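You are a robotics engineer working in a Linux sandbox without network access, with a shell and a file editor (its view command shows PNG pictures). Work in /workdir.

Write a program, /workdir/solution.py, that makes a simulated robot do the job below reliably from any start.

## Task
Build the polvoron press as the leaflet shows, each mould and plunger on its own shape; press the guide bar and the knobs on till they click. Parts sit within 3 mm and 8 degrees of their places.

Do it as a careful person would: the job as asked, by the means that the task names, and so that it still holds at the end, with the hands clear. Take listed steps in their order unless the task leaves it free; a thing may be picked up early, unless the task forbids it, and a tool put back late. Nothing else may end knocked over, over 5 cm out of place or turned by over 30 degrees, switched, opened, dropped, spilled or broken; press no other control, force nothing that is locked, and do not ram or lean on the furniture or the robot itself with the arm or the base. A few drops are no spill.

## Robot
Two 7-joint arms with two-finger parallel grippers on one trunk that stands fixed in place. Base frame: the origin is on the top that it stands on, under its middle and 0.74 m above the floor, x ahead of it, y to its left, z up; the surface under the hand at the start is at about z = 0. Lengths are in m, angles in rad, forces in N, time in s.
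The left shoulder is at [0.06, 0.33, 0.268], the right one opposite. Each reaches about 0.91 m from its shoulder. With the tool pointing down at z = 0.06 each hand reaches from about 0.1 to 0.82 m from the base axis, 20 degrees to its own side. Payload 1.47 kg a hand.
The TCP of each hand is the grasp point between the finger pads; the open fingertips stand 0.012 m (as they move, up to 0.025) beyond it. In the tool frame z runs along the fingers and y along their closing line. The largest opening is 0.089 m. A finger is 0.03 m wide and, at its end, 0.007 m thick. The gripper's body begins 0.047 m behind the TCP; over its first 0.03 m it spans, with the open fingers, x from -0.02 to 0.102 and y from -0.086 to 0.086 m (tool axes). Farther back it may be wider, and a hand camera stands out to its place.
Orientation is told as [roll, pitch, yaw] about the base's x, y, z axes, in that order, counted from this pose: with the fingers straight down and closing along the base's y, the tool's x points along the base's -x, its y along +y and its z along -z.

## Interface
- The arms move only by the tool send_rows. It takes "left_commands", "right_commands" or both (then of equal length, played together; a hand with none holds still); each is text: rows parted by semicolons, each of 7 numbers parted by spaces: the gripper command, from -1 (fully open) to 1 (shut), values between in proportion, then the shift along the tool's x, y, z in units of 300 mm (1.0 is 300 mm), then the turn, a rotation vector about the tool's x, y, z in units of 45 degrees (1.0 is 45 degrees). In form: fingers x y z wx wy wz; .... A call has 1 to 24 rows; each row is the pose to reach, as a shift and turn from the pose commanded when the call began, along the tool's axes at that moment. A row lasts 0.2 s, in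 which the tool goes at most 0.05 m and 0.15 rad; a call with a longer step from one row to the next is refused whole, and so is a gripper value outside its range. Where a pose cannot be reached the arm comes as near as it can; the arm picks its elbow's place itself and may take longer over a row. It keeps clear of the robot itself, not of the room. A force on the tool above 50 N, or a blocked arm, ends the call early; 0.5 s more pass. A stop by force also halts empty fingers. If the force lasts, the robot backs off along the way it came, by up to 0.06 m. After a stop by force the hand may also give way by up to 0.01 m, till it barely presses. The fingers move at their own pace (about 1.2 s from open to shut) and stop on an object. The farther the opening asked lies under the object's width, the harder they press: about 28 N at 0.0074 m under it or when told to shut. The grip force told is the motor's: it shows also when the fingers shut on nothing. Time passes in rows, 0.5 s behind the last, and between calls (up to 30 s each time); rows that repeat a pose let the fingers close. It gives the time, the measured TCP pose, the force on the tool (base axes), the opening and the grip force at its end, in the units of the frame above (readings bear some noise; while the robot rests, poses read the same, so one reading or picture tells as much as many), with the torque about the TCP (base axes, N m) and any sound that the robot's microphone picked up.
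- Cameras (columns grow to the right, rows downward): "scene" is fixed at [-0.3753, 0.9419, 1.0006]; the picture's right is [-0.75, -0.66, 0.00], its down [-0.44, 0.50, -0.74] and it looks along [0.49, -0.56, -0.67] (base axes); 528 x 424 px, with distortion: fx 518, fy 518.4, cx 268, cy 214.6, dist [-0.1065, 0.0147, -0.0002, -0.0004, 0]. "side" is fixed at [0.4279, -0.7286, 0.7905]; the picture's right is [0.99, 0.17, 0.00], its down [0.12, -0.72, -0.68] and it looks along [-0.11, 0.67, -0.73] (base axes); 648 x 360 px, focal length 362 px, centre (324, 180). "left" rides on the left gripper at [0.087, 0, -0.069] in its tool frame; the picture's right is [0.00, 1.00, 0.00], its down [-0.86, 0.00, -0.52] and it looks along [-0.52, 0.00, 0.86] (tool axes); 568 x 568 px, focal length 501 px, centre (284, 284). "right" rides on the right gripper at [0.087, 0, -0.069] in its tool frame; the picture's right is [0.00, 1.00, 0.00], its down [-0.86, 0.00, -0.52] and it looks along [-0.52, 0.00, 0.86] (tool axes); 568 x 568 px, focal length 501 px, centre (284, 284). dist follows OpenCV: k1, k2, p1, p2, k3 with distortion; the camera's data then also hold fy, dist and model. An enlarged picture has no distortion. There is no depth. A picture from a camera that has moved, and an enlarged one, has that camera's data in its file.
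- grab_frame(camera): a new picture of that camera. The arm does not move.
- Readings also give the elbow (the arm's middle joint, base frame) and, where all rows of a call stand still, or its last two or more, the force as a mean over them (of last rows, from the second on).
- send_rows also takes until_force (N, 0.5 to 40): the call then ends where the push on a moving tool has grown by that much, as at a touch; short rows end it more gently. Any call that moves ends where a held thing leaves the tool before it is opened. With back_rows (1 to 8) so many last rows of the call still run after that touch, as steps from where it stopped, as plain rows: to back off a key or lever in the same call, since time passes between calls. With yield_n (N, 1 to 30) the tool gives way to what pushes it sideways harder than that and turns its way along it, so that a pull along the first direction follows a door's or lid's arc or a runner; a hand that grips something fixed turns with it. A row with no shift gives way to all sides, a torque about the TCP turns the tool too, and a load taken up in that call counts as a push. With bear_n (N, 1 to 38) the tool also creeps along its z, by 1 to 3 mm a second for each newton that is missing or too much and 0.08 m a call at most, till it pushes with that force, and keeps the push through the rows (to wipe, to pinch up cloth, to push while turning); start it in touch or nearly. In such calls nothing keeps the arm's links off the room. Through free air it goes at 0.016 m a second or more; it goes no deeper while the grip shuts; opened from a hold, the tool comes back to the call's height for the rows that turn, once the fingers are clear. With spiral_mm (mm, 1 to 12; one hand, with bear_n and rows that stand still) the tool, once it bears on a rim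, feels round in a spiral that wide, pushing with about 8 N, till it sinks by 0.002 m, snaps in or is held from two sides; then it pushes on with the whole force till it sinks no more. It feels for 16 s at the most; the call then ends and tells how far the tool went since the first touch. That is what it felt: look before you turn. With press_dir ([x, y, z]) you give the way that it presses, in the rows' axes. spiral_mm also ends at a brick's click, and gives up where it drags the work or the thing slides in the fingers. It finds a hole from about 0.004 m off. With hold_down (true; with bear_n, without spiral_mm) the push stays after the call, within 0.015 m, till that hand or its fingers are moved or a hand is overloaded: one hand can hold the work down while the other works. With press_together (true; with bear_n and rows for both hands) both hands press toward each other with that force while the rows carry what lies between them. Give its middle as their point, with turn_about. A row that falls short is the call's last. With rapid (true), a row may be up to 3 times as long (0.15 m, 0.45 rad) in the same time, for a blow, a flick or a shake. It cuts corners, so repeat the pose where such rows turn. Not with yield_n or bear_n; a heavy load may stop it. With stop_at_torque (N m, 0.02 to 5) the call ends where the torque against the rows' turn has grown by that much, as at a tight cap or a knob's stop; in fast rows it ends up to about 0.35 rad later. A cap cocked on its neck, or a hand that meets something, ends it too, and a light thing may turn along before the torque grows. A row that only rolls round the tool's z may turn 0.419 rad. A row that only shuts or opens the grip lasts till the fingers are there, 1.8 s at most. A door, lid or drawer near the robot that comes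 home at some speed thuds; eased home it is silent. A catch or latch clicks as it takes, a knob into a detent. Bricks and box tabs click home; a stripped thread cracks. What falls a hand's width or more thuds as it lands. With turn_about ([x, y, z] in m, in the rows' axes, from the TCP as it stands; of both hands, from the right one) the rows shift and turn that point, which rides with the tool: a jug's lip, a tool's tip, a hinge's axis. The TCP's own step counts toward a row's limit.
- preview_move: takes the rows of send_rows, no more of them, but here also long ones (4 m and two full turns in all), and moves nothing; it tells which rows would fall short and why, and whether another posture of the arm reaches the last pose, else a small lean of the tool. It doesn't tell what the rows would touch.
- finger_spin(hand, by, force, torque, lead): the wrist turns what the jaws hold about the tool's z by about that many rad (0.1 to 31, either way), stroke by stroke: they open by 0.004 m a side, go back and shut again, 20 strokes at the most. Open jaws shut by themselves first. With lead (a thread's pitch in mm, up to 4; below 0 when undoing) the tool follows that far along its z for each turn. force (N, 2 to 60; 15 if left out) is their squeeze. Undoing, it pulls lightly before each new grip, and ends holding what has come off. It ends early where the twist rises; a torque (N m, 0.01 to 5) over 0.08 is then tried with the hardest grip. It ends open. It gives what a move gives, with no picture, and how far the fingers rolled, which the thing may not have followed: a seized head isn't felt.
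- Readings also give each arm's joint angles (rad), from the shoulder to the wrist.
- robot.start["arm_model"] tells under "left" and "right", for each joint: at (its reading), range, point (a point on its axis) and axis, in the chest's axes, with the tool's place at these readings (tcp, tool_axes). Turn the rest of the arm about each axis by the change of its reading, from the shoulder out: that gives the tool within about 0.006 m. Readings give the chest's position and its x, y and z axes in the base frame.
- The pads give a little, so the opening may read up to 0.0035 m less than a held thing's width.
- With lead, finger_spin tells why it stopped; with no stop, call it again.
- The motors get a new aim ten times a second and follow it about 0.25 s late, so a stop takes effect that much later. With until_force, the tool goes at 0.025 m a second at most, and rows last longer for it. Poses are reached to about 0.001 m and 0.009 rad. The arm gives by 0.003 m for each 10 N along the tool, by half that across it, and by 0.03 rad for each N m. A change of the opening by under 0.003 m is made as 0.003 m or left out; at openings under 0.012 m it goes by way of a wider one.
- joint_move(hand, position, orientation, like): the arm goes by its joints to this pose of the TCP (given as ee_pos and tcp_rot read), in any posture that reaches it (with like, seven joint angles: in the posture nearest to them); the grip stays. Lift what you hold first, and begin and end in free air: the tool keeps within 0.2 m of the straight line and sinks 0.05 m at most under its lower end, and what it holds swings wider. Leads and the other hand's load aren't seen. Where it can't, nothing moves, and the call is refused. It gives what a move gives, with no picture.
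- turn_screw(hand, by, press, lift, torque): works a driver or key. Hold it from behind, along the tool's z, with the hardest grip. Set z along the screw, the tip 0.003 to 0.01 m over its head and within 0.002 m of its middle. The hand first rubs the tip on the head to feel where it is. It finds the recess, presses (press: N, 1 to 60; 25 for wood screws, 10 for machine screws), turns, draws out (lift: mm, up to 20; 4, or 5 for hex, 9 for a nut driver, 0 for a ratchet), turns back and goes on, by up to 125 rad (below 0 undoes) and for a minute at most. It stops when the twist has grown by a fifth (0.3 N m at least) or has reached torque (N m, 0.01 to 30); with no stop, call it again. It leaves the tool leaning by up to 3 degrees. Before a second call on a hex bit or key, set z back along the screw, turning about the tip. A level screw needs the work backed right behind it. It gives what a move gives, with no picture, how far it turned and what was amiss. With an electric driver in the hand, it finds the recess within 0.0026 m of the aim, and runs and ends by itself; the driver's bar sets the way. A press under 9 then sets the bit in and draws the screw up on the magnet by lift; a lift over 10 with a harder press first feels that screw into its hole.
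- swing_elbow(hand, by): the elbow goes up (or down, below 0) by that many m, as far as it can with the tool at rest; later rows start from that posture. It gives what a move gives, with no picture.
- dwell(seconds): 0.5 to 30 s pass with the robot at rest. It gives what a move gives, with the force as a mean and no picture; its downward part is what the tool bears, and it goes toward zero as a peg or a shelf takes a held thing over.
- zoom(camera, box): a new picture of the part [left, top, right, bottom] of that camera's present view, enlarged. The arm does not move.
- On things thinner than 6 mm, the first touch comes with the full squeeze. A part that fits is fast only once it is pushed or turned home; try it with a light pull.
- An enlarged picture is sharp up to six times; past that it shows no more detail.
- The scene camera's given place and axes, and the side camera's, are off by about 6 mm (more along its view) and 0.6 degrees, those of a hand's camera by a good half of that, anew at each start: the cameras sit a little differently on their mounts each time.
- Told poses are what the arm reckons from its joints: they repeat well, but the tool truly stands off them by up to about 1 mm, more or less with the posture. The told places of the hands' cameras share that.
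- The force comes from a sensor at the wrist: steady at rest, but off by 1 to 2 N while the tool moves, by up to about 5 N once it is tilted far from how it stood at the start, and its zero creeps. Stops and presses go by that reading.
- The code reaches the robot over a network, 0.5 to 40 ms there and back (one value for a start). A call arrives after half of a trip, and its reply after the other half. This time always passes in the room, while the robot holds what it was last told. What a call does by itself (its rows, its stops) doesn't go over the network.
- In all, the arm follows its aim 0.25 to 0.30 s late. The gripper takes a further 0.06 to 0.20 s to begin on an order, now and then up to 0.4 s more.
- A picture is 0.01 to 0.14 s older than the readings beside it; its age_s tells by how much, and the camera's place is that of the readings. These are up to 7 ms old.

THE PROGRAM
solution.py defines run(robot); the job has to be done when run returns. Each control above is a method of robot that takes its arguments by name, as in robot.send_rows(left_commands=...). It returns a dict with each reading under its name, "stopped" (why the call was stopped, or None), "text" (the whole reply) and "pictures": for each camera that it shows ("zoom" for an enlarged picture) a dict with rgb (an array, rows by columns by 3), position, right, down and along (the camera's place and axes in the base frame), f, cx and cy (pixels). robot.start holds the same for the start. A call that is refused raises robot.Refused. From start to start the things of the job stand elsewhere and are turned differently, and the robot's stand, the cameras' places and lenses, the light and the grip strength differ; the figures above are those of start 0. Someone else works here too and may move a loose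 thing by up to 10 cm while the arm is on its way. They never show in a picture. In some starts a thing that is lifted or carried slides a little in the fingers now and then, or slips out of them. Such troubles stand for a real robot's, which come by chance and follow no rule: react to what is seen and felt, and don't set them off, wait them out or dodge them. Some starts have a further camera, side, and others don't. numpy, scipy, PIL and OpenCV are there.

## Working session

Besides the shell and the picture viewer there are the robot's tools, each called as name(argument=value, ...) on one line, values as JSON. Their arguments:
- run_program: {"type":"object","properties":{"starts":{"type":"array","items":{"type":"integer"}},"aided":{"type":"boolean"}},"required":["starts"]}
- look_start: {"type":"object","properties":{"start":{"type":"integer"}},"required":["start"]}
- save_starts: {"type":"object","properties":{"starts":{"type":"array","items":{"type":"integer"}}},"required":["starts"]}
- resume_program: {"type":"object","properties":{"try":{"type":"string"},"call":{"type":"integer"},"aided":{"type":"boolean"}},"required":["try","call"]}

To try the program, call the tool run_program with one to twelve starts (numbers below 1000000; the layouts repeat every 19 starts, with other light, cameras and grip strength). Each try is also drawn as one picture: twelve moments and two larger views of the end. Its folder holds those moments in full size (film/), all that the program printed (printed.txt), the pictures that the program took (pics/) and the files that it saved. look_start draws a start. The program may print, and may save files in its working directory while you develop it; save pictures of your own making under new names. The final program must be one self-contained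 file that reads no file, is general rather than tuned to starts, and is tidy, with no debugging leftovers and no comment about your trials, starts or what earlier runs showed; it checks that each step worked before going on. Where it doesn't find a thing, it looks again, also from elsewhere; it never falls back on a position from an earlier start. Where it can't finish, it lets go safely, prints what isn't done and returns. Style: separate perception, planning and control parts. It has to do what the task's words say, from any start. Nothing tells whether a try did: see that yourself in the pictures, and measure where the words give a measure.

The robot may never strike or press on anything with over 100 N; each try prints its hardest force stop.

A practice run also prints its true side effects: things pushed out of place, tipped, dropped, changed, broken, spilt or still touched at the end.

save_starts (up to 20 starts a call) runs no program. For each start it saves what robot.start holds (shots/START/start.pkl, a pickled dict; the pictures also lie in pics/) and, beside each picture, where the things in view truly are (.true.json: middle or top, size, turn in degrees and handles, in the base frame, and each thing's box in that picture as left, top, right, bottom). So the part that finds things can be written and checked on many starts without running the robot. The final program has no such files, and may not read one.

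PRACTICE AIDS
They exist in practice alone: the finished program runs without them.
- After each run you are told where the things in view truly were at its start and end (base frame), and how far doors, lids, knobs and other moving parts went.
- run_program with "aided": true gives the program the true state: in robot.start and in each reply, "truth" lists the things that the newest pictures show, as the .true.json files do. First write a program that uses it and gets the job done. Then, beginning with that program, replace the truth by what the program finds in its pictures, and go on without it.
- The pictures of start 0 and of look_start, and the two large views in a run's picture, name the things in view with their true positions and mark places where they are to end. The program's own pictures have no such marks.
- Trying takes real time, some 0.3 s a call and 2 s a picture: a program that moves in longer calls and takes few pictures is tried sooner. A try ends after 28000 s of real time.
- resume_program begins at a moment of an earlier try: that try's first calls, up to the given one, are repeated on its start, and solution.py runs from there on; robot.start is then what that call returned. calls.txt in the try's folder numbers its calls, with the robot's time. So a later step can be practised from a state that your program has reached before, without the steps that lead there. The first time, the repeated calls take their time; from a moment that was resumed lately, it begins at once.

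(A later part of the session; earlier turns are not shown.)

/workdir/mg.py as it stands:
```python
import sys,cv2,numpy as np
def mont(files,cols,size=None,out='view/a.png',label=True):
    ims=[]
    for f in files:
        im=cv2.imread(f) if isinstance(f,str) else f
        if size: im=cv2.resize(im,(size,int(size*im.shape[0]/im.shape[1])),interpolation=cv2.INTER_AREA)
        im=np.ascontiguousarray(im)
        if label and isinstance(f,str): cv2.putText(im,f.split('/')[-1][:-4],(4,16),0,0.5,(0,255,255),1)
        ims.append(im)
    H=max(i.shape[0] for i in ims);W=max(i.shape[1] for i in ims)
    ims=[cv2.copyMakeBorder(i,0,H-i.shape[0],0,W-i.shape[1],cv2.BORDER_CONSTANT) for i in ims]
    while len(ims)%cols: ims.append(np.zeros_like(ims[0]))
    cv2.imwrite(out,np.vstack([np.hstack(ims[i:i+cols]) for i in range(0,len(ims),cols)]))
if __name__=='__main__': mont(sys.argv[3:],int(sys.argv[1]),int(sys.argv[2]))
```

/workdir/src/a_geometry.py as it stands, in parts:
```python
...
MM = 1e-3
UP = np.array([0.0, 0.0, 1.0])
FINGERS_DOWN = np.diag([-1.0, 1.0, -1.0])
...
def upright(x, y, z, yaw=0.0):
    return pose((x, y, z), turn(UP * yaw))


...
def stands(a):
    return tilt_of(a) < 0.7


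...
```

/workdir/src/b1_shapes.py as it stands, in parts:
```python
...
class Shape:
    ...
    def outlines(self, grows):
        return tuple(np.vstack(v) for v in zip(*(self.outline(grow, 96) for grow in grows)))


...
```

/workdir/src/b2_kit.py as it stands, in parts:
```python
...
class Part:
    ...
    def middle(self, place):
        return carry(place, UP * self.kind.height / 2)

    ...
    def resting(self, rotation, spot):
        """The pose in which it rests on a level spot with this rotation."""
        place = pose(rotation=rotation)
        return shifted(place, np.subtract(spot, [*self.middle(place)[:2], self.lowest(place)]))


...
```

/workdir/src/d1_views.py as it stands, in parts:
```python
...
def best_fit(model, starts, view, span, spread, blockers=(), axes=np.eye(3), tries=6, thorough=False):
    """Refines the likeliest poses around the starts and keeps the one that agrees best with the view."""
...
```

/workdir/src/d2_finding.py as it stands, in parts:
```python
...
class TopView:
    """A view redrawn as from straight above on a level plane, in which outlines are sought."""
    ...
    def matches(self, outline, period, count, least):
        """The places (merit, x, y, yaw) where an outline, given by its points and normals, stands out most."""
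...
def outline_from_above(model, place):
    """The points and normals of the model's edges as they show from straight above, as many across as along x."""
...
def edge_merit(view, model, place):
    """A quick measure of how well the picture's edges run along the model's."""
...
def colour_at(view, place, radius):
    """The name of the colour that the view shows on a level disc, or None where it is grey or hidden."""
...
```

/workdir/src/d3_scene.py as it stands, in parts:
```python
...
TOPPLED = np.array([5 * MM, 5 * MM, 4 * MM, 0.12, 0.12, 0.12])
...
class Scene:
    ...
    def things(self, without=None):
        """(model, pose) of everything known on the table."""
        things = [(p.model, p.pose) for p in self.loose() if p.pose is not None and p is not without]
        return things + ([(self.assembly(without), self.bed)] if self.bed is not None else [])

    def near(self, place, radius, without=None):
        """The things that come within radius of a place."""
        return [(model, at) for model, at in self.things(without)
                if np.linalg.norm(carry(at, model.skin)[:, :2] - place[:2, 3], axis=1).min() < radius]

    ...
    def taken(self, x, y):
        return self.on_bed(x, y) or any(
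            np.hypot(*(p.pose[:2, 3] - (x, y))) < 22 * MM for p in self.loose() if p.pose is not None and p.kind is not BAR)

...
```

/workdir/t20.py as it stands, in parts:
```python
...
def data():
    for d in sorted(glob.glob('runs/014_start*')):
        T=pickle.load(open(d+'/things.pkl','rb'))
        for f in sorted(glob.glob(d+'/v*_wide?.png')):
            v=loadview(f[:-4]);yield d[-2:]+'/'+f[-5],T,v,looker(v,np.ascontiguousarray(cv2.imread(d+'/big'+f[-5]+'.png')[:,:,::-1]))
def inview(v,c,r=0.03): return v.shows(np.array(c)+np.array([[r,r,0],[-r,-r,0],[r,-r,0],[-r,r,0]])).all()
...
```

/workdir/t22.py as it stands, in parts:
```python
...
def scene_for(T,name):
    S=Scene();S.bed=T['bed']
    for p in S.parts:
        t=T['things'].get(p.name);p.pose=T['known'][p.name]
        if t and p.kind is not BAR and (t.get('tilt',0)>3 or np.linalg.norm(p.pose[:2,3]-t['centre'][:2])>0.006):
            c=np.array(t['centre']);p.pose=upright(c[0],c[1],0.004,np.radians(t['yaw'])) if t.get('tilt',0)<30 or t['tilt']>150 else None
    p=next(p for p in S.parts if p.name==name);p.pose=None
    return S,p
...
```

```bash
cd /workdir && cat src/b2_kit.py src/e2_transfer.py
```

```text
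PLATE_Z, BOSS_Z, SHOULDER_Z, POST_Z, POST_X = 20 * MM, 24.8 * MM, 68.6 * MM, 109 * MM, 140 * MM
MOULD_HEIGHT, MOULD_WALL = 24 * MM, 3.5 * MM
HEAD_HEIGHT, PLUNGER_HEIGHT, STEM_RADIUS = 9.4 * MM, 78.1 * MM, 4 * MM
COLLAR_Z, COLLAR_RADIUS = 38.8 * MM, 6.48 * MM
BAR_HALF_LENGTH, BAR_HALF_WIDTH, BAR_HEIGHT = 151 * MM, 13 * MM, 12 * MM
KNOB_RADIUS, KNOB_HEIGHT, KNOB_BORE_RADIUS, KNOB_BORE_DEPTH = 11.85 * MM, 18 * MM, 4.2 * MM, 9.5 * MM
DOT_Y, DOT_RADIUS = -36 * MM, 5.92 * MM


@dataclass(frozen=True)
class Station:
    """One of the five places along the bed: its raised shape and the colour of its dot and knob."""
    x: float
    shape: Shape
    colour: str


STATIONS = (
    Station(-104 * MM, Shape("round", 0, 15.6 * MM), "red"),
    Station(-52 * MM, Shape("square", 4, 14.06 * MM, 3.65 * MM), "blue"),
    Station(0.0, Shape("oval", 0, 12.6 * MM, long_radius=20.6 * MM), "yellow"),
    Station(52 * MM, Shape("triangular", 3, 11.6 * MM, 3.64 * MM, -np.pi / 2), "green"),
    Station(104 * MM, Shape("six-sided", 6, 15.07 * MM, 2.9 * MM), "purple"),
)


def bed_model():
    model = Model().rectangle(152 * MM, 45.7 * MM, PLATE_Z, 8 * MM, 0.2)
    model.box((-157 * MM, -50 * MM, 0), (157 * MM, 50 * MM, PLATE_Z - 0.5 * MM), 20 * MM)
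    for station in STATIONS:
        at, shape = (station.x, 0), station.shape
        model.loop(circle(DOT_RADIUS), PLATE_Z, at=(station.x, DOT_Y), count=20)
        model.loop(shape, BOSS_Z, -1.36 * MM, at, 36).loop(shape, PLATE_Z, 0, at, 36, 0.5)
        model.prism(shape, PLATE_Z, BOSS_Z - 1.4 * MM, 0, at)
    for at in ((-POST_X, 0), (POST_X, 0)):
        model.column(circle(8 * MM), PLATE_Z, SHOULDER_Z, at=at, weight=0.5)
        model.column(circle(4 * MM), SHOULDER_Z, POST_Z - 3.3 * MM, at=at, weight=0.5)
        model.loop(circle(8 * MM), SHOULDER_Z, at=at, count=16, weight=0.5)
    return model


def mould_model(shape):
    model = Model().loop(shape, MOULD_HEIGHT, MOULD_WALL).loop(shape, MOULD_HEIGHT, 1.3 * MM)
    return model.loop(shape, 0, MOULD_WALL, count=32, weight=0.4).column(shape, 0, MOULD_HEIGHT, MOULD_WALL, weight=0.7)


def plunger_model(shape):
    model = Model().loop(shape, HEAD_HEIGHT, -0.18 * MM, count=64).loop(shape, 1.3 * MM, -0.18 * MM, weight=0.3)
    model.loop(shape, 0, -1.5 * MM, weight=0.3).prism(shape, 0, HEAD_HEIGHT, -0.18 * MM)
    collar, stem = circle(COLLAR_RADIUS), circle(STEM_RADIUS)
    model.column(collar, HEAD_HEIGHT, COLLAR_Z, weight=0.7).column(stem, 41 * MM, 75.8 * MM, weight=0.7)
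    model.loop(collar, HEAD_HEIGHT, count=16, weight=0.3).loop(collar, COLLAR_Z, count=16, weight=0.3)
    return model.loop(stem, 75.8 * MM, count=12, weight=0.5).loop(circle(2.53 * MM), PLUNGER_HEIGHT, count=12, weight=0.7)


def stem_top_model():
    stem = circle(STEM_RADIUS)
    model = Model().column(stem, 60 * MM, 75.8 * MM).loop(stem, 75.8 * MM, count=16, weight=0.5)
    return model.loop(circle(2.53 * MM), PLUNGER_HEIGHT, count=20)


def bar_model():
    model = Model().rectangle(BAR_HALF_LENGTH, BAR_HALF_WIDTH, BAR_HEIGHT, 5 * MM)
    model.rectangle(BAR_HALF_LENGTH, BAR_HALF_WIDTH, 0, 10 * MM, 0.2)
    for x, radius in [(s.x, 5.05 * MM) for s in STATIONS] + [(-POST_X, 4.55 * MM), (POST_X, 4.55 * MM)]:
        model.loop(circle(radius), BAR_HEIGHT, at=(x, 0), count=20)
    return model.box((-BAR_HALF_LENGTH, -BAR_HALF_WIDTH, 0), (BAR_HALF_LENGTH, BAR_HALF_WIDTH, BAR_HEIGHT))


def knob_model():
    side = circle(KNOB_RADIUS)
    model = Model().column(side, 0, KNOB_HEIGHT - 4 * MM, fillet=4 * MM).loop(side, 0).loop(side, 9.0 * MM, count=24, weight=0.3)
    return model.loop(circle(KNOB_BORE_RADIUS), 0, count=24)


@dataclass(frozen=True)
class Kind:
    """What the parts of one kind share. Heights count from a part's underside."""
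    name: str
    outline_z: float        # where the outline that shows best from above lies
    outline_grows: tuple    # how far that outline stands out from the part's shape
    height: float
    fingertip_z: float      # how far down the fingertips reach when they grip it
    entry: float            # how far above its seat it first meets what takes it
    clicks: bool = False
    waist: tuple = ()       # from where to where it is gripped once it has toppled
    droop: float = 0.0      # how far its top points down when it lies on its side


MOULD = Kind("mould", MOULD_HEIGHT, (MOULD_WALL, 1.0 * MM), MOULD_HEIGHT, 8 * MM, BOSS_Z - PLATE_Z,
             waist=(1 * MM, 23 * MM))
PLUNGER = Kind("plunger", HEAD_HEIGHT, (-0.18 * MM,), PLUNGER_HEIGHT, 24 * MM, PLATE_Z + MOULD_HEIGHT - BOSS_Z,
               waist=(46 * MM, 76 * MM), droop=0.12)
BAR = Kind("bar", BAR_HEIGHT, (0.0,), BAR_HEIGHT, -4 * MM, POST_Z - SHOULDER_Z, True)
KNOB = Kind("knob", 16 * MM, (0.0,), KNOB_HEIGHT, 3.5 * MM, KNOB_BORE_DEPTH, True, (0.5 * MM, 15 * MM))


@dataclass(eq=False)
class Part:
    """A part, its seat in the bed's frame, and where it was last seen (None while it is missing)."""
    name: str
    kind: Kind
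    model: Model
    shape: Shape
    seat: np.ndarray
    colour: str = ""
    pose: np.ndarray = None
    fitted: bool = False

    @property
    def period(self):
        return np.pi if self.kind is BAR else self.shape.period

    @property
    def on_side(self):
        """Its rotation when it lies on its side with its top toward x."""
        return turn([0, np.pi / 2 + self.kind.droop, 0]) @ turn(-UP * self.shape.first_side)

    def middle(self, place):
        return carry(place, UP * self.kind.height / 2)

    def lowest(self, place):
        return carry(place, self.model.skin)[:, 2].min()

    def resting(self, rotation, spot):
        """The pose in which it rests on a level spot with this rotation."""
        place = pose(rotation=rotation)
        return shifted(place, np.subtract(spot, [*self.middle(place)[:2], self.lowest(place)]))


def kit():
    """All parts in the leaflet's order. The oval and the six-sided one lead, while the fingers have room beside them."""
    stations = [STATIONS[i] for i in (2, 4, 0, 3, 1)]
    moulds = [Part(f"{s.shape.name} mould", MOULD, mould_model(s.shape), s.shape, upright(s.x, 0, PLATE_Z))
              for s in stations]
    plungers = [Part(f"{s.shape.name} plunger", PLUNGER, plunger_model(s.shape), s.shape, upright(s.x, 0, BOSS_Z))
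                for s in stations]
    bar = Part("guide bar", BAR, bar_model(), circle(5.05 * MM), upright(0, 0, SHOULDER_Z))
    knobs = [Part(f"{s.colour} knob", KNOB, knob_model(), circle(KNOB_RADIUS),
                  upright(s.x, 0, BOSS_Z + PLUNGER_HEIGHT - KNOB_BORE_DEPTH), s.colour) for s in stations]
    return [*moulds, *plungers, bar, *knobs]
PICK_ROOM, RELEASE_ROOM = 12 * MM, 8 * MM
PITCHES = (0, -0.2, 0.2, -0.35, 0.35, -0.5, -0.65)
TURNING_PITCHES = (-0.6, -0.5, -0.4, -0.15, 0.15, 0.5, 0.8, 0.9, 1.0)


@dataclass(frozen=True, eq=False)
class Grip:
    """A way to hold a part: the tool's pose in the part's frame, and the width between the pads."""
    tool: np.ndarray
    width: float
    cost: float


@dataclass(frozen=True, eq=False)
class Transfer:
    """One arm takes a part with a grip and sets it down at place."""
    side: str
    grip: Grip
    place: np.ndarray
    cost: float


def closing_lines(part):
    """(tool yaw, middle, width, cost) of each direction in which the pads hold the upright part firmly."""
    yaws = np.arange(24) * np.pi / 12
    if part.kind is BAR:
        return [(yaw, np.zeros(2), 2 * BAR_HALF_WIDTH, 0.0) for yaw in (0, np.pi)]
    if part.kind is not MOULD:
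        return [(yaw, np.zeros(2), 13 * MM if part.kind is PLUNGER else 2 * KNOB_RADIUS, 0.0) for yaw in yaws]
    shape, lines = part.shape, []
    for yaw in yaws:
        across = np.array([-np.sin(yaw), np.cos(yaw)])
        reach = shape.outline(MOULD_WALL, 360)[0] @ across
        flats = np.pi / 2 if shape.long_radius else np.pi / 3 if shape.sides == 3 else shape.period
        if not flats or abs(wrap(yaw + np.pi / 2 - shape.first_side, flats)) < 1e-6:
            width = reach.max() - reach.min()
            lines.append((yaw, across * (reach.max() + reach.min()) / 2, width, 2.0 * (width > 45 * MM)))
    return lines


def grips(part, pitches):
    for (yaw, middle, width, cost), pitch in itertools.product(closing_lines(part), pitches):
        aside = -9 * MM * np.clip(pitch / 0.3, -1, 1)
        height = part.kind.fingertip_z + (PAD_HALF_WIDTH - abs(aside)) * abs(np.sin(pitch))
        tool = tool_pose((*middle, height), yaw, pitch) @ pose((-aside, 0, -fingertip_reach(width)))
        yield Grip(tool, width, cost + 5 * abs(pitch))


def turning_grips(part, place):
    """Grips on a toppled part, most of them from aslant, so that the hand has room to turn it up."""
    waist = np.outer(np.linspace(*part.kind.waist, 16), UP)
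    line, axis = carry(place, waist), place[:3, 2]
    depth = max(part.lowest(place) + 1.5 * MM, line[:, 2].min() - 7 * MM)
    yaws = np.arange(12) * np.pi / 6 if axis[2] < -0.7 else np.arctan2(axis[1], axis[0]) + np.array([0, np.pi])
    for yaw, pitch, offset in itertools.product(yaws, TURNING_PITCHES, np.arange(-15, 16, 5) * MM):
        tool = tool_pose((*line.mean(0)[:2], depth), yaw, pitch)
        width = 2 * STEM_RADIUS if part.kind is PLUNGER else np.ptp(carry(place, part.model.skin) @ tool[:3, 1])
        lower_corner = -PAD_HALF_WIDTH * np.sign(tool[2, 0]), 0, fingertip_reach(width)
        tool = shifted(tool @ pose(np.negative(lower_corner)), offset * np.array([np.cos(yaw), np.sin(yaw), 0]))
        local = carry(inverse(tool), line)
        covered = np.ptp(part.kind.waist) * ((np.abs(local[:, 0]) < PAD_HALF_WIDTH) & (local[:, 2] < fingertip_reach(width)))
        if covered.mean() > 6 * MM:
            yield Grip(inverse(place) @ tool, width, (max(15 * MM - covered.mean(), 0) / (5 * MM)) ** 2)


class Clearance:
    """How much room the hand has among the things on the table, and before whatever stands around them."""

    def __init__(self, scene, without):
        self.points = np.vstack([carry(place, model.skin) for model, place in scene.things(without)])
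        self.far_side = max(self.points[:, 0].max(), without.pose[0, 3], 0.48) + 0.03
        self.sides = -scene.room_aside(-1), scene.room_aside(1)

    def hand_cost(self, tool, opening):
        boxes = hand_boxes(opening)[6:]
        corners = carry(tool, np.concatenate([np.c_[boxes[:, a, 0], boxes[:, b, 1], boxes[:, c, 2]]
                                              for a, b, c in itertools.product((0, 1), repeat=3)]))
        headroom = corners[:, 2].min() - 15 * MM
        if headroom < 1.5 * MM:
            return np.inf
        gaps = hand_gaps(tool, opening, self.points)
        fingers, body = gaps[:4].min(), min(gaps[4:].min(), headroom)
        overhang = max((corners[:, 0] - self.far_side - 0.6 * corners[:, 2]).max(),
                       self.sides[0] - corners[:, 1].min() - 0.02, corners[:, 1].max() - self.sides[1] - 0.02)
        if min(fingers, body) < 1.5 * MM or overhang > 0.05:
            return np.inf
        shortfalls = (6 * MM - fingers) / (2 * MM), (15 * MM - body) / (6 * MM), (overhang + 0.02) / 0.02
        return (np.maximum(shortfalls, 0) ** 2).sum()

    def wrist_cost(self, limbs):
        """The same for the forearm and the wrist, which come low when the hand leans far."""
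        wrist = limbs[6:18]
        gap = min(wrist[:, 2].min() - 15 * MM, gap_between(wrist, self.points) if wrist[:, 2].min() < 0.22 else 1)
        return np.inf if gap < 0.075 else (max(0.11 - gap, 0) / 0.02) ** 2

    def is_free(self, spot, radius):
        return np.linalg.norm(self.points[:, :2] - spot[:2], axis=1).min() > radius


class Planner:
    """Plans the moves of one part. It shuns the tool poses in which taking the part has failed."""

    def __init__(self, scene, part, kinematics, working_side, failed):
        self.scene, self.part, self.kinematics = scene, part, kinematics
        self.working_side, self.failed = working_side, failed
        self.clearance, self._rated = Clearance(scene, part), {}

    def next_move(self):
        """Onto the seat if that can be done, else to where the part is easier to take; None if it is stuck."""
        part = self.part
        if not stands(part.pose):
            direct = self._standing_up(part.pose)
            return direct if direct and direct.cost < 10 else self._laying_better() or direct
        for pitches in (PITCHES[:1], PITCHES):
            direct = self._easiest(part.pose, grips(part, pitches), seats(self.scene, part))
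            if direct and direct.cost < 2.5:
                break
        return direct or self._easiest(part.pose, grips(part, PITCHES), self.resting_places(np.eye(3)))

    def _standing_up(self, start):
        return self._easiest(start, turning_grips(self.part, start), self.resting_places(np.eye(3)))

    def _laying_better(self):
        holds = list(turning_grips(self.part, self.part.pose))
        for place in self.resting_places(self.part.on_side):
            first = self._easiest(self.part.pose, holds, [place])
            second = first and first.cost < 12 and self._standing_up(place)
            if second and second.cost < 8:
                return first
        return None

    def resting_places(self, rotation):
        """Poses with this rotation, turned every way, on the nearest spots that are known to be level and free."""
        part, here = self.part, [self.part.pose[:3, 3]]
        spots = [spot for spot in self.scene.level_spots if part.kind is not BAR and self.clearance.is_free(spot, 0.04)
                 and not (tilt_of(part.pose) < 0.06 and distance_to(spot, here) < 0.02)]
        return [part.resting(turn(UP * yaw) @ rotation, spot) for spot in sorted(spots, key=lambda s: distance_to(s, here))[:6]
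                for yaw in np.arange(12) * np.pi / 6]

    def _easiest(self, start, holds, places):
        picks, best = [], None
        for side, grip in itertools.product(self.kinematics, holds):
            pick = start @ grip.tool
            cost, posture = self._rate(side, pick, grip.width + PICK_ROOM)
            alike = np.array([pick[:3, 1] @ tool[:3, 1] for tool in self.failed if difference(pick, tool)[0] < 0.02])
            cost += grip.cost + (side != self.working_side) + (3 * alike ** 2 + 2 * np.maximum(alike, 0)).sum()
            picks.append((cost, side, grip, posture))
        for cost, side, grip, posture in sorted(picks, key=lambda pick: pick[0]):
            if cost < (best.cost if best else np.inf):
                more, place = self.placing(side, grip, places, posture)
                if cost + more < (best.cost if best else np.inf):
                    best = Transfer(side, grip, place, cost + more)
        return best

    def placing(self, side, grip, places, posture_before):
        """The cost and the place where the arm most easily sets down what it holds; (inf, None) if nowhere."""
        corners = carry(grip.tool, [(x, 0, fingertip_reach(grip.width)) for x in (-PAD_HALF_WIDTH, PAD_HALF_WIDTH)])
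        options = [(np.inf, None)]
        for place in places:
            if self.part.kind is BAR or carry(place, corners)[:, 2].min() > self.part.lowest(place) - 4 * MM:
                cost, posture = self._rate(side, place @ grip.tool, grip.width + RELEASE_ROOM)
                if np.isfinite(cost):
                    options.append((cost + 0.25 * abs(posture[6] - posture_before[6]), place))
        return min(options, key=lambda option: option[0])

    def _rate(self, side, tool, opening):
        """A tool pose's cost by the room around the arm and the ease of the posture, and the posture above it."""
        key = side, *np.round(tool[:3].ravel(), 3)
        if key not in self._rated:
            others = [kinematics.shoulder for name, kinematics in self.kinematics.items() if name != side]
            crowding = max(0.45 - distance_to(tool[:3, 3], others), 0) / 0.13
            cost, posture = self.clearance.hand_cost(tool, opening) + crowding ** 2, None
            for height in (tool[2, 3], max(tool[2, 3] + 0.03, TRAVEL_Z)):
                if np.isfinite(cost):
                    posture, strain = best_posture(self.kinematics[side], at_height(tool, height))
                    cost += strain / 2
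                if np.isfinite(cost) and height < TRAVEL_Z:
                    cost += self.clearance.wrist_cost(self.kinematics[side].limbs(posture))
            self._rated[key] = cost, posture
        return self._rated[key]


def carrying(part, tool, hold):
    """The tool raised so that the part passes over everything on the table, even if it slides a little."""
    height = POST_Z + (55 if part.kind is BAR else 25) * MM
    return shifted(tool, UP * max(height - part.lowest(tool @ hold), 0))


def seats(scene, part):
    """The part's seat in each of the turns in which it fits."""
    return [scene.seat_of(part) @ upright(0, 0, 0, yaw) for yaw in np.arange(0, 2 * np.pi - 0.01, part.period or np.pi / 12)]


def nearest_turn(part, seat, like):
    """The seat in that one of its fitting turns which is nearest to the pose like."""
    offset = yaw_of(inverse(seat) @ like)
    return seat @ upright(0, 0, 0, offset - wrap(offset, part.period) if part.period else offset)
```

```bash
cd /workdir && cat src/f1_arm.py src/e1_motion.py; cat devtail.py; cat exp_drop.py; cat t20.py t22.py
```

```text
ROW_STEP, ROW_SWING, ROWS_PER_CALL = 0.048, 0.145, 24
SIDE_GIVE, AXIAL_GIVE = 0.15 * MM, 0.3 * MM


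class Arm:
    """One arm with its gripper and its camera. aim is where the tool was last sent, or last seen to be."""

    def __init__(self, robot, side):
        self.robot, self.side, self.reply = robot, side, robot.start
        self.kinematics = Kinematics(robot.start["arm_model"][side], np.array(robot.start["chest position"]))
        self.mount, self.fingers = CAMERA_MOUNT, -1.0
        self.focal = float(robot.start["pictures"][side]["f"])
        self.picture_size = np.array(robot.start["pictures"][side]["rgb"].shape[1::-1])
        self.aim, self.at_rest, self.clicked = self.measured(), True, False

    def _take(self, reply):
        self.reply, self.at_rest = reply, False
        self.clicked |= any(word in str(reply.get("heard")) for word in ("snap", "click"))

    def reading(self, name):
        return np.array(self.reply[f"{self.side}_{name}"], float)

    def measured(self):
        return pose(self.reading("ee_pos"), Rotation.from_euler("xyz", self.reading("tcp_rot")).as_matrix() @ FINGERS_DOWN)

    @property
    def posture(self):
        return self.reading("joint angles")

    @property
    def opening(self):
        return float(self.reading("width"))

    @property
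    def holds(self):
        return self.fingers == 1 and self.opening > 4 * MM

    def limbs(self):
        return self.kinematics.limbs(self.posture)

    def _commands(self, poses):
        steps = [inverse(self.aim) @ p for p in poses]
        rows = [[self.fingers, *(s[:3, 3] / 0.3), *(turn_vector(s[:3, :3]) / (np.pi / 4))] for s in steps]
        return {f"{self.side}_commands": ";".join(" ".join(f"{v:.5f}" for v in row) for row in rows)}

    def play(self, poses, **options):
        """Sends the poses as rows; tells whether the last one was reached without a stop."""
        for first in range(0, len(poses), ROWS_PER_CALL):
            rows = poses[first:first + ROWS_PER_CALL]
            self._take(self.robot.send_rows(**self._commands(rows), **options))
            distance, angle = difference(rows[-1], self.measured())
            if self.reply["stopped"] or distance > 6 * MM or angle > 0.05:
                self.aim = self.measured()
                return False
            self.aim = rows[-1]
        return True

    def follow(self, path, step=ROW_STEP, **options):
        return self.play(paced([self.aim, *path], step, ROW_SWING), **options)

    def move(self, goal, step=ROW_STEP, **options):
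        return self.follow([goal], step, **options)

    def bear_down(self, force, rows=6, **options):
        """Pushes straight down with the force, while easing whatever pushes the tool sideways."""
        eased = shifted(self.aim, self.reading("force") * (1, 1, 0) * SIDE_GIVE)
        self.play([eased] * rows, bear_n=force, press_dir=(-UP @ self.aim[:3, :3]).tolist(), **options)
        self.aim = self.measured()

    def relax(self):
        """Takes back the push that the tool still exerts."""
        self.play([shifted(self.aim, self.reading("force") * (SIDE_GIVE, SIDE_GIVE, AXIAL_GIVE))])
        self.aim = self.measured()

    def open_to(self, opening):
        self.fingers = float(np.clip(1 - 2 * opening / FULL_OPENING, -1, 1))
        self.play([self.aim])

    def rest(self, seconds=0.5):
        self._take(self.robot.dwell(seconds=seconds))
        self.at_rest = True

    def travel(self, goal):
        """Goes to the goal by way of the free air above everything on the table."""
        if self.aim[2, 3] < TRAVEL_Z - 5 * MM:
            self.move(at_height(self.aim, TRAVEL_Z))
        above = at_height(goal, max(goal[2, 3], TRAVEL_Z))
        posture, _ = best_posture(self.kinematics, above)
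        if posture is None:
            return False
        try:
            angles = Rotation.from_matrix(above[:3, :3] @ FINGERS_DOWN).as_euler("xyz")
            self._take(self.robot.joint_move(hand=self.side, position=above[:3, 3].tolist(),
                                             orientation=angles.tolist(), like=posture.tolist()))
            self.aim = above
            if self.reply["stopped"] or difference(above, self.measured())[0] > 6 * MM:
                self.aim = self.measured()
                return False
        except self.robot.Refused:
            if not self.follow(route(self.kinematics, self.aim, above, posture[6] - self.posture[6])):
                return False
        return goal[2, 3] >= TRAVEL_Z or self.move(goal)

    def look(self, at=None, radius=0.04):
        """A picture from the hand's camera: the whole one, or enlarged around a point."""
        if not self.at_rest:
            self.rest()
        if at is None:
            picture = self.robot.grab_frame(camera=self.side)["pictures"][self.side]
        else:
            point = carry(inverse(self.aim @ self.mount), at)
            scale = self.focal / max(point[2], 0.02)
            half = int(np.clip(radius * scale, self.picture_size.min() / 11.8, self.picture_size.min() / 2 - 1))
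            middle = np.clip(point[:2] * scale + self.picture_size / 2, half, self.picture_size - half).astype(int)
            box = [int(v) for v in (*(middle - half), *(middle + half))]
            picture = self.robot.zoom(camera=self.side, box=box)["pictures"]["zoom"]
        self.aim = picture_pose(picture) @ inverse(CAMERA_MOUNT)
        return View(picture, self.aim, self.mount, self.opening)
TRAVEL_Z = 0.2
LEAST_GAP, AMPLE_GAP = 0.2, 0.33


def hand_gaps(tool, opening, points):
    """The least distance from each of the hand's boxes to the points, up to 0.1 m."""
    local = carry(inverse(tool), points)
    local = local[(np.abs(local - (0.025, 0, -0.11)) < (0.2, 0.2, 0.25)).all(1)][:, None]
    boxes = hand_boxes(opening)
    outside = np.maximum(np.maximum(boxes[:, 0] - local, local - boxes[:, 1]), 0)
    return np.sqrt((outside ** 2).sum(2).min(0, initial=0.01))


def best_posture(kinematics, tool):
    """The easiest posture for a tool pose and its strain; (None, inf) where there is no natural one."""
    room = hand_gaps(tool, FULL_OPENING, kinematics.shoulder - np.outer([0, 0.07, 0.14, 0.21], UP)).min()
    q = kinematics.solve(tool, np.linspace(-2.9, 2.9, 88))
    if len(q) and room > 0.08:
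        margins = np.minimum(q - kinematics.limits[:, 0], kinematics.limits[:, 1] - q)
        strain = (np.maximum(0.4 - margins, 0) ** 2).sum(1) * 25 + q[:, 2] ** 2 + q[:, 4] ** 2 + 0.1 * q[:, 0] ** 2
        strain += 10 * np.maximum(0.8 - q[:, 3], 0) ** 2 + 100 * (0.1 - room)
        if strain.min() < 5:
            return q[strain.argmin()], strain.min()
    return None, np.inf


def route(kinematics, start, goal, wrist_turn):
    """Poses along a line that skirts the arm's own base, while the last joint turns by about wrist_turn."""
    shares = np.linspace(0, 1, 21)
    line = start[:3, 3] + np.outer(shares, goal[:3, 3] - start[:3, 3])
    spokes = line[:, :2] - kinematics.shoulder[:2]
    radii, bearings = np.linalg.norm(spokes, axis=1), np.unwrap(np.arctan2(spokes[:, 1], spokes[:, 0]))
    least = np.interp(shares, [0, 1], np.minimum(radii[[0, -1]], 0.28))
    line[:, :2] = kinematics.shoulder[:2] + unit(spokes) * np.maximum(radii, least)[:, None]

    first, last = tool_yaw(start), tool_yaw(goal)
    expected = -np.sign(kinematics.axes[6] @ kinematics.tool[:3, 2]) * wrist_turn
    winding = expected + wrap(last - first - (bearings[-1] - bearings[0]) - expected)
    leans = upright(0, 0, 0, -first) @ start, upright(0, 0, 0, -last) @ goal
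    yaws = first + bearings - bearings[0] + shares * winding
    return [pose(point, turn(UP * yaw) @ between(*leans, share)[:3, :3])
            for point, yaw, share in zip(line, yaws, shares)]


def straightened(tool):
    """The tool with its fingers down if it leans far, so that it sweeps no wide circle when it turns."""
    return tool if -tool[2, 2] > np.cos(0.7) else tool_pose(tool[:3, 3], tool_yaw(tool))


def paced(path, step, swing):
    """Evenly timed poses along the path, at most step and swing apart; the path's start is left out."""
    gaps = np.array([difference(a, b) for a, b in zip(path, path[1:])])
    clock = np.r_[0, np.cumsum(np.max(gaps / [step, swing], axis=1) + 1e-9)]
    places = np.interp(np.linspace(0, clock[-1], int(np.ceil(clock[-1])) + 1)[1:], clock, np.arange(len(path)))
    legs = np.minimum(places.astype(int), len(path) - 2)
    return [between(path[leg], path[leg + 1], place - leg) for leg, place in zip(legs, places)]


def viewing_pose(target, distance, yaw, pitch):
    """The tool pose whose camera has the target in the middle of its picture."""
    tool = tool_pose((0, 0, 0), yaw, pitch)
    camera = tool @ CAMERA_MOUNT
    return shifted(tool, target - distance * camera[:3, 2] - camera[:3, 3])


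def plan_look(kinematics, posture_now, target, distance, reach_aside):
    """A tool pose that looks steeply down at the target, with the hand at most reach_aside from the middle."""
    options = []
    for yaw, pitch in itertools.product(np.arange(16) * np.pi / 8, (CAMERA_TILT, 0.3, 0.05, -0.2)):
        tool = viewing_pose(target, distance, yaw, pitch)
        hand = np.array([tool[:3, 3], carry(tool, CAMERA_MOUNT[:3, 3]), carry(tool, [0, 0, -0.25])])
        if np.abs(hand[:, 1]).max() < reach_aside and hand[:, 0].max() < 0.52 and tool[2, 3] > 0.17:
            posture, strain = best_posture(kinematics, tool)
            if posture is not None:
                travel = np.abs(posture - posture_now).max()
                options.append((strain + 3 * (pitch - CAMERA_TILT) ** 2 + 0.15 * travel, tool))
    return min(options, key=lambda option: option[0])[1] if options else None


def highest_view(tool, target):
    """The tool raised as far, up to the height of travel, as its camera keeps the target well in view."""
    for height in spaced(-TRAVEL_Z, -min(tool[2, 3] + 0.04, TRAVEL_Z), 0.01):
        seen = carry(inverse(at_height(tool, -height) @ CAMERA_MOUNT), target)
        if np.abs(seen[:2]).max() < 0.53 * seen[2] - 0.03:
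            break
    return at_height(tool, -height)


def gap_between(points, others):
    return np.linalg.norm(points[:, None] - others, axis=2).min()


def plan_parking(kinematics, busy, reach_aside):
    """Where a hand waits: folded in, and swung outward as far as the busy points ask and the free room allows."""
    options = []
    for swing in np.arange(5) * 0.35 * kinematics.outward:
        tool = tool_pose(kinematics.shoulder + (0.23 * np.cos(swing), 0.23 * np.sin(swing), 0.07), np.pi + swing)
        posture, _ = best_posture(kinematics, tool)
        if posture is not None and (not swing or abs(carry(tool, CAMERA_MOUNT[:3, 3])[1]) < reach_aside):
            options.append((min(gap_between(kinematics.limbs(posture), busy), AMPLE_GAP), tool))
    return max(options, key=lambda option: option[0])[1]


def distance_to(point, others):
    return min(np.hypot(*(point[:2] - other[:2])) for other in others)


# ---- development hooks ----
import pickle, time
np.set_printoptions(precision=2, suppress=True, linewidth=200)
_log = open('log.txt', 'w'); _state = {'t': 0, 'n': 0, 'calls': 0}
def log(*a): print(f"[{_state['t']:.0f}s c{_state['calls']}]", *a, file=_log, flush=True)
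def desc(P): return '(%.1f %.1f %.1f y%.1f t%.1f)' % (*(P[:3, 3] * 1000), np.degrees(yaw_of(P)), np.degrees(tilt_of(P)))
def snap(name, v, items, others):
    _state['n'] += 1; name = f"v{_state['n']:03d}_{name}"
    cv2.imwrite(name + '.png', v.rgb[:, :, ::-1])
    pickle.dump(dict(tool=v.tool, camera=v.camera, opening=v.opening, f=v.focal, c=v.centre, extra=[P for _, P in items + others]), open(name + '.pkl', 'wb'))
    im = v.rgb[:, :, ::-1].copy()
    for group, colour, blockers in ((items, (0, 255, 0), ()), (others, (255, 255, 0), items)):
        for M, P in group:
            for u in v.project(visible_edges(v, M, P, blockers)[0]): cv2.circle(im, tuple(np.round(u * 16).astype(int)), 16, colour, -1, cv2.LINE_AA, 4)
    cv2.imwrite(name + '_d.jpg', im)
_seen = {}; _hands = {}; _truth = {}
class Spy:
    def __init__(s, r): s.r = r; s.start = r.start; s.Refused = r.Refused; s.known = set(r.start) | {'truth'}
    def __getattr__(s, n):
        f = getattr(s.r, n)
        def g(**k):
            try: r = f(**k)
            except s.r.Refused as e: log('REFUSED', n, e); raise
            _state['t'] = r.get('time_s', _state['t']); _state['calls'] += 1
            for t in r.get('truth') or []:
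                _truth[t['name']] = (np.array(t.get('centre', [0, 0, 0])) * 1000, t.get('tilt'), _state['calls'])
                m = np.array(t.get('centre', [0, 0, 0])); old = _seen.get(t['name'], m); _seen[t['name']] = m
                if np.linalg.norm(m - old) > 0.003 and min(np.linalg.norm(m - r.get(h + '_ee_pos', _hands.get(h, [9, 9, 9]))) for h in ('left', 'right')) > 0.06: log('   MOVED', t['name'], old * 1000, m * 1000, 'tilt', t.get('tilt'))
            _hands.update({h: r[h + '_ee_pos'] for h in ('left', 'right') if h + '_ee_pos' in r})
            if r.get('stopped'): log('   stop', n, str(r['stopped'])[:110])
            if n not in ('zoom', 'grab_frame'):
                ex = {a: b for a, b in r.items() if a not in s.known and 'allow' not in a and 'mean force' not in a and 'changed by as much' not in str(b)}
                if ex: log('   *', n, str(ex)[:400])
            return r
        return g
def experiment(*a): pass
_run = run
def run(robot): _run(Spy(robot))

def experiment(scene, arms, scout, fitter):
    """Drops parts from a tilted hand, then lets the program recover them."""
    import random
    rnd = random.Random(int(scene.bed[1, 3] * 1e6))
    for part in rnd.sample(scene.parts[:5], 2) + rnd.sample(scene.parts[5:10], 2) + rnd.sample(scene.parts[11:], 4):
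        try:
            transfer = fitter.approach(part); load = fitter.pick(part, transfer.grip); arm = fitter.arm
            arm.move(shifted(arm.aim, UP * 0.1))
            tool = tool_pose(arm.aim[:3, 3], tool_yaw(arm.aim), rnd.uniform(0.5, 1.1))
            arm.move(tool); arm.move(at_height(tool, rnd.uniform(0.07, 0.1)))
            arm.open_to(0.06); arm.rest(2.0); arm.move(at_height(tool, 0.2))
            for _ in range(4):
                ok = scout.find(part)
                log('EXP found', part.name, ok, ok and desc(part.pose), ok and part.middle(part.pose) * 1000, 'truth', _truth.get(part.name))
                if not ok or tilt_of(part.pose) < 0.1: break
                try:
                    transfer = fitter.approach(part); load = fitter.pick(part, transfer.grip)
                    if scene.on_bed(*transfer.place[:2, 3]): fitter.set_down(load, fitter.easiest_place(load, fitter.planner(part).resting_places(np.eye(3))))
                    else: fitter.set_down(load, transfer.place)
                except Setback as e: log('EXP SETBACK', part.name, e)
        except Setback as e:
            log('EXP SETBACK', part.name, e); scout.find(part)
    scene.parts[:] = []
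exec(open('/workdir/dev4.py').read())
from mg import mont
def looker(v,big):
    def look(at=None,radius=0.04):
        if at is None: return v
        u=v.project(at);h=np.clip(radius/v.pixel_size(at),48,283);u=np.clip(u,h,567-h);k=284/h
        M=np.array([[k/3,0,283.5-k*u[0]-k/3],[0,k/3,283.5-k*u[1]-k/3]])
        im=cv2.warpAffine(big,M,(568,568),flags=cv2.INTER_CUBIC)
        c=283.5+k*(v.centre-u)
        return View(dict(rgb=im,f=v.focal*k,cx=c[0]+.5,cy=c[1]+.5),v.tool,inverse(v.tool)@v.camera,v.opening)
    return look
def data():
    for d in sorted(glob.glob('runs/014_start*')):
        T=pickle.load(open(d+'/things.pkl','rb'))
        for f in sorted(glob.glob(d+'/v*_wide?.png')):
            v=loadview(f[:-4]);yield d[-2:]+'/'+f[-5],T,v,looker(v,np.ascontiguousarray(cv2.imread(d+'/big'+f[-5]+'.png')[:,:,::-1]))
def inview(v,c,r=0.03): return v.shows(np.array(c)+np.array([[r,r,0],[-r,-r,0],[r,-r,0],[-r,r,0]])).all()
if __name__=='__main__':
    ims=[];seen=set()
    for n,T,v,look in data():
        for name,t in T['things'].items():
            if 'mould' in name and inview(v,t['centre']) and (n[:2],name) not in seen and (t.get('tilt',0)>10 or n[:2]=='62'):
                seen.add((n[:2],name));im=cv2.resize(look(np.array(t['centre']),0.03).rgb[:,:,::-1],(280,280),interpolation=cv2.INTER_AREA)
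                cv2.putText(im,f"{n} t{t.get('tilt')}",(4,16),0,0.6,(0,255,255),1);ims.append(im)
    mont(ims,5)
    print([ (n[:2],k[:3]+k.split()[1][0],t.get('tilt')) for n,T,v,l in data() if n[-1]=='0' for k,t in T['things'].items() if t.get('tilt',0)>10])
exec(open('/workdir/t20.py').read().split("if __name__")[0])
# candidate ranks and true / false fit measures
def scene_for(T,name):
    S=Scene();S.bed=T['bed']
    for p in S.parts:
        t=T['things'].get(p.name);p.pose=T['known'][p.name]
        if t and p.kind is not BAR and (t.get('tilt',0)>3 or np.linalg.norm(p.pose[:2,3]-t['centre'][:2])>0.006):
            c=np.array(t['centre']);p.pose=upright(c[0],c[1],0.004,np.radians(t['yaw'])) if t.get('tilt',0)<30 or t['tilt']>150 else None
    p=next(p for p in S.parts if p.name==name);p.pose=None
    return S,p
if __name__=='__main__':
  for n,T,v,look in data():
    out=[]
    for name,t in T['things'].items():
        c=np.array(t['centre'])
        if t.get('tilt',0)>10 and inview(v,c) and not ('mould' in name and t['tilt']>150):
            S,p=scene_for(T,name)
            rot,per=(p.on_side,2*np.pi) if 60<t['tilt']<120 else (FINGERS_DOWN,0) if t['tilt']>120 else (np.eye(3),p.period)
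            place=p.resting(rot,UP*3*MM);h=p.middle(place)[2]
            m=TopView(v,h,S.things(p)).matches(outline_from_above(p.model,place),per,200,0.1)
            if p.colour: m=[s for s in m if colour_at(v,upright(s[1],s[2],h),KNOB_RADIUS)==p.colour]
            k=[(i,round(float(s[0]),2)) for i,s in enumerate(m) if np.hypot(s[1]-c[0],s[2]-c[1])<0.012]
            out.append(f"{name[:3]}{name.split()[1][0]}{t['tilt']}:{k[0] if k else None}")
    print(n,*out)
```

```bash
cd /workdir && cat > t23.py <<'E'
exec(open('/workdir/t22.py').read().split("if __name__")[0])
import sys,time
R=[]
for i,(n,T,v,look) in enumerate(data()):
    if i%2!=int(sys.argv[1]): continue
    for name,t in T['things'].items():
        c=np.array(t['centre'])
        if t.get('tilt',0)>10 and inview(v,c) and not ('mould' in name and t['tilt']>150):
            S,p=scene_for(T,name);others=S.things(p);t0=time.time()
            for ri,(rot,per) in enumerate([(np.eye(3),p.period),(p.on_side,2*np.pi)]+[(FINGERS_DOWN,0)]*(p.kind is KNOB)):
                place=p.resting(rot,UP*3*MM);h=p.middle(place)[2]
                outline=outline_from_above(p.model,place)
                if stands(place): outline,h=p.shape.outlines(p.kind.outline_grows),p.kind.outline_z+6*MM
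                m=TopView(v,h,others).matches(outline,per,60,0.15)
                m=[s for s in m if not S.taken(s[1],s[2]) and (not p.colour or colour_at(v,upright(s[1],s[2],h),KNOB_RADIUS)==p.colour)]
                for k,(mer,x,y,yaw) in enumerate(m[:14 if ri==1 else 4]):
                    for flip in (0,np.pi) if per>np.pi else (0,):
                        g=upright(x,y,0,yaw+flip)@place
                        starts=[g@upright(0,0,0,r) for r in (np.arange(0,p.period,0.4) if p.period else [0])]
                        w=best_fit(p.model,starts,v,12*MM,TOPPLED,S.near(g,0.08,p),tries=2)
                        d=np.linalg.norm(p.middle(w.pose)[:2]-c[:2])
                        R.append(dict(n=n,name=name,tilt=t['tilt'],ri=ri,k=k,flip=flip,mer=mer,g=g,w=w.__dict__,d=d,em=edge_merit(v,p.model,w.pose)))
            print(n,name,round(time.time()-t0),flush=True,file=sys.stderr)
pickle.dump(R,open(f'R23_{sys.argv[1]}.pkl','wb'))
E
(python3 t23.py 0 2>e0.txt & python3 t23.py 1 2>e1.txt; wait); tail -n 3 e0.txt e1.txt
cat > t24.py <<'E'
import pickle,numpy as np,collections
R=pickle.load(open('R23_0.pkl','rb'))+pickle.load(open('R23_1.pkl','rb'))
G=collections.defaultdict(list)
for r in R:G[r['n'],r['name'],r['tilt']].append(r)
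keys={'mer':lambda r:r['mer'],'rank':lambda r:r['w']['rank'],'score':lambda r:r['w']['score'],'even':lambda r:r['w']['evenness'],'em':lambda r:r['em'],'r+e':lambda r:r['w']['rank']+r['w']['evenness']}
print(*keys)
for k,g in sorted(G.items(),key=lambda kv:kv[0][1].split()[1]):
    if 'knob' in k[1]: continue
    o=[]
    for f in keys.values():
        s=sorted(g,key=lambda r:-f(r));o.append(next((i for i,r in enumerate(s) if r['d']<0.01),'-'))
    print(k[0],k[1][:3]+k[1].split()[1][0],k[2],*o,end=' | ')
E
python3 t24.py
```

```text
==> e0.txt <==
    exec(open('/workdir/t20.py').read().split("
                                              ^
SyntaxError: unterminated string literal (detected at line 1)

==> e1.txt <==
    exec(open('/workdir/t20.py').read().split("
                                              ^
SyntaxError: unterminated string literal (detected at line 1)Traceback (most recent call last):
  File "/workdir/t24.py", line 2, in <module>
    R=pickle.load(open('R23_0.pkl','rb'))+pickle.load(open('R23_1.pkl','rb'))
                  ~~~~^^^^^^^^^^^^^^^^^^
FileNotFoundError: [Errno 2] No such file or directory: 'R23_0.pkl'
```

```bash
cd /workdir && sed -i '1s/.*/exec(open("\/workdir\/t22.py").read().rsplit("if __name__",1)[0])/' t23.py && (timeout 570 python3 t23.py 0 2>e0.txt & timeout 570 python3 t23.py 1 2>e1.txt; wait); tail -n 3 e0.txt e1.txt; python3 t24.py
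```

```text
==> e0.txt <==
70/2 oval plunger 5
70/2 triangular plunger 4
70/2 six-sided plunger 3

==> e1.txt <==
70/1 green knob 2
70/3 oval plunger 5
70/3 six-sided plunger 3
mer rank score even em r+e
58/0 squm 90 0 0 0 0 12 0 | 66/0 squm 90 0 0 0 0 5 0 | 70/0 trim 19 0 3 0 0 1 0 | 70/0 sixm 90 28 18 18 8 8 13 | 58/1 squm 90 0 0 0 0 10 0 | 66/1 squm 90 0 0 0 0 7 0 | 70/1 trim 19 0 2 2 1 1 1 | 70/1 sixm 90 0 3 0 0 7 0 | 58/2 roup 100 5 0 0 0 1 0 | 58/2 squp 90 - - - - - - | 58/2 ovap 97 0 3 2 2 1 2 | 62/2 roup 100 0 1 1 0 2 1 | 62/2 ovap 97 2 0 0 0 0 0 | 62/2 sixp 99 2 2 2 2 3 2 | 66/2 squp 98 4 0 0 0 2 0 | 66/2 ovap 97 0 0 1 1 0 1 | 66/2 trip 96 22 5 2 2 1 2 | 70/2 ovap 97 8 0 0 0 0 0 | 70/2 trip 96 3 29 22 25 30 27 | 70/2 sixp 99 0 2 1 1 0 1 | 58/3 ovap 97 0 0 0 0 0 0 | 62/3 roup 100 0 2 1 2 1 1 | 62/3 ovap 97 2 0 1 1 2 1 | 66/3 ovap 97 0 0 1 0 0 0 | 70/3 ovap 97 1 1 0 0 0 0 | 70/3 sixp 99 14 1 1 2 1 2 | 
```

```bash
cd /workdir && cat > t25.py <<'E'
exec(open('/workdir/t20.py').read().rsplit("if __name__",1)[0])
ims=[]
for n,T,v,look in data():
    for nn,name in (('70/0','six-sided mould'),('58/2','square plunger'),('70/2','triangular plunger'),('66/2','triangular plunger')):
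        if n==nn:
            c=np.array(T['things'][name]['centre']);ims.append(cv2.resize(look(c,0.07).rgb[:,:,::-1],(380,380),interpolation=cv2.INTER_AREA));print(n,name,c)
mont(ims,4)
E
python3 t25.py
```

```text
58/2 square plunger [ 0.477 -0.351  0.019]
66/2 triangular plunger [ 0.449 -0.419  0.016]
70/0 six-sided mould [0.415 0.132 0.023]
70/2 triangular plunger [ 0.46  -0.345  0.016]
```

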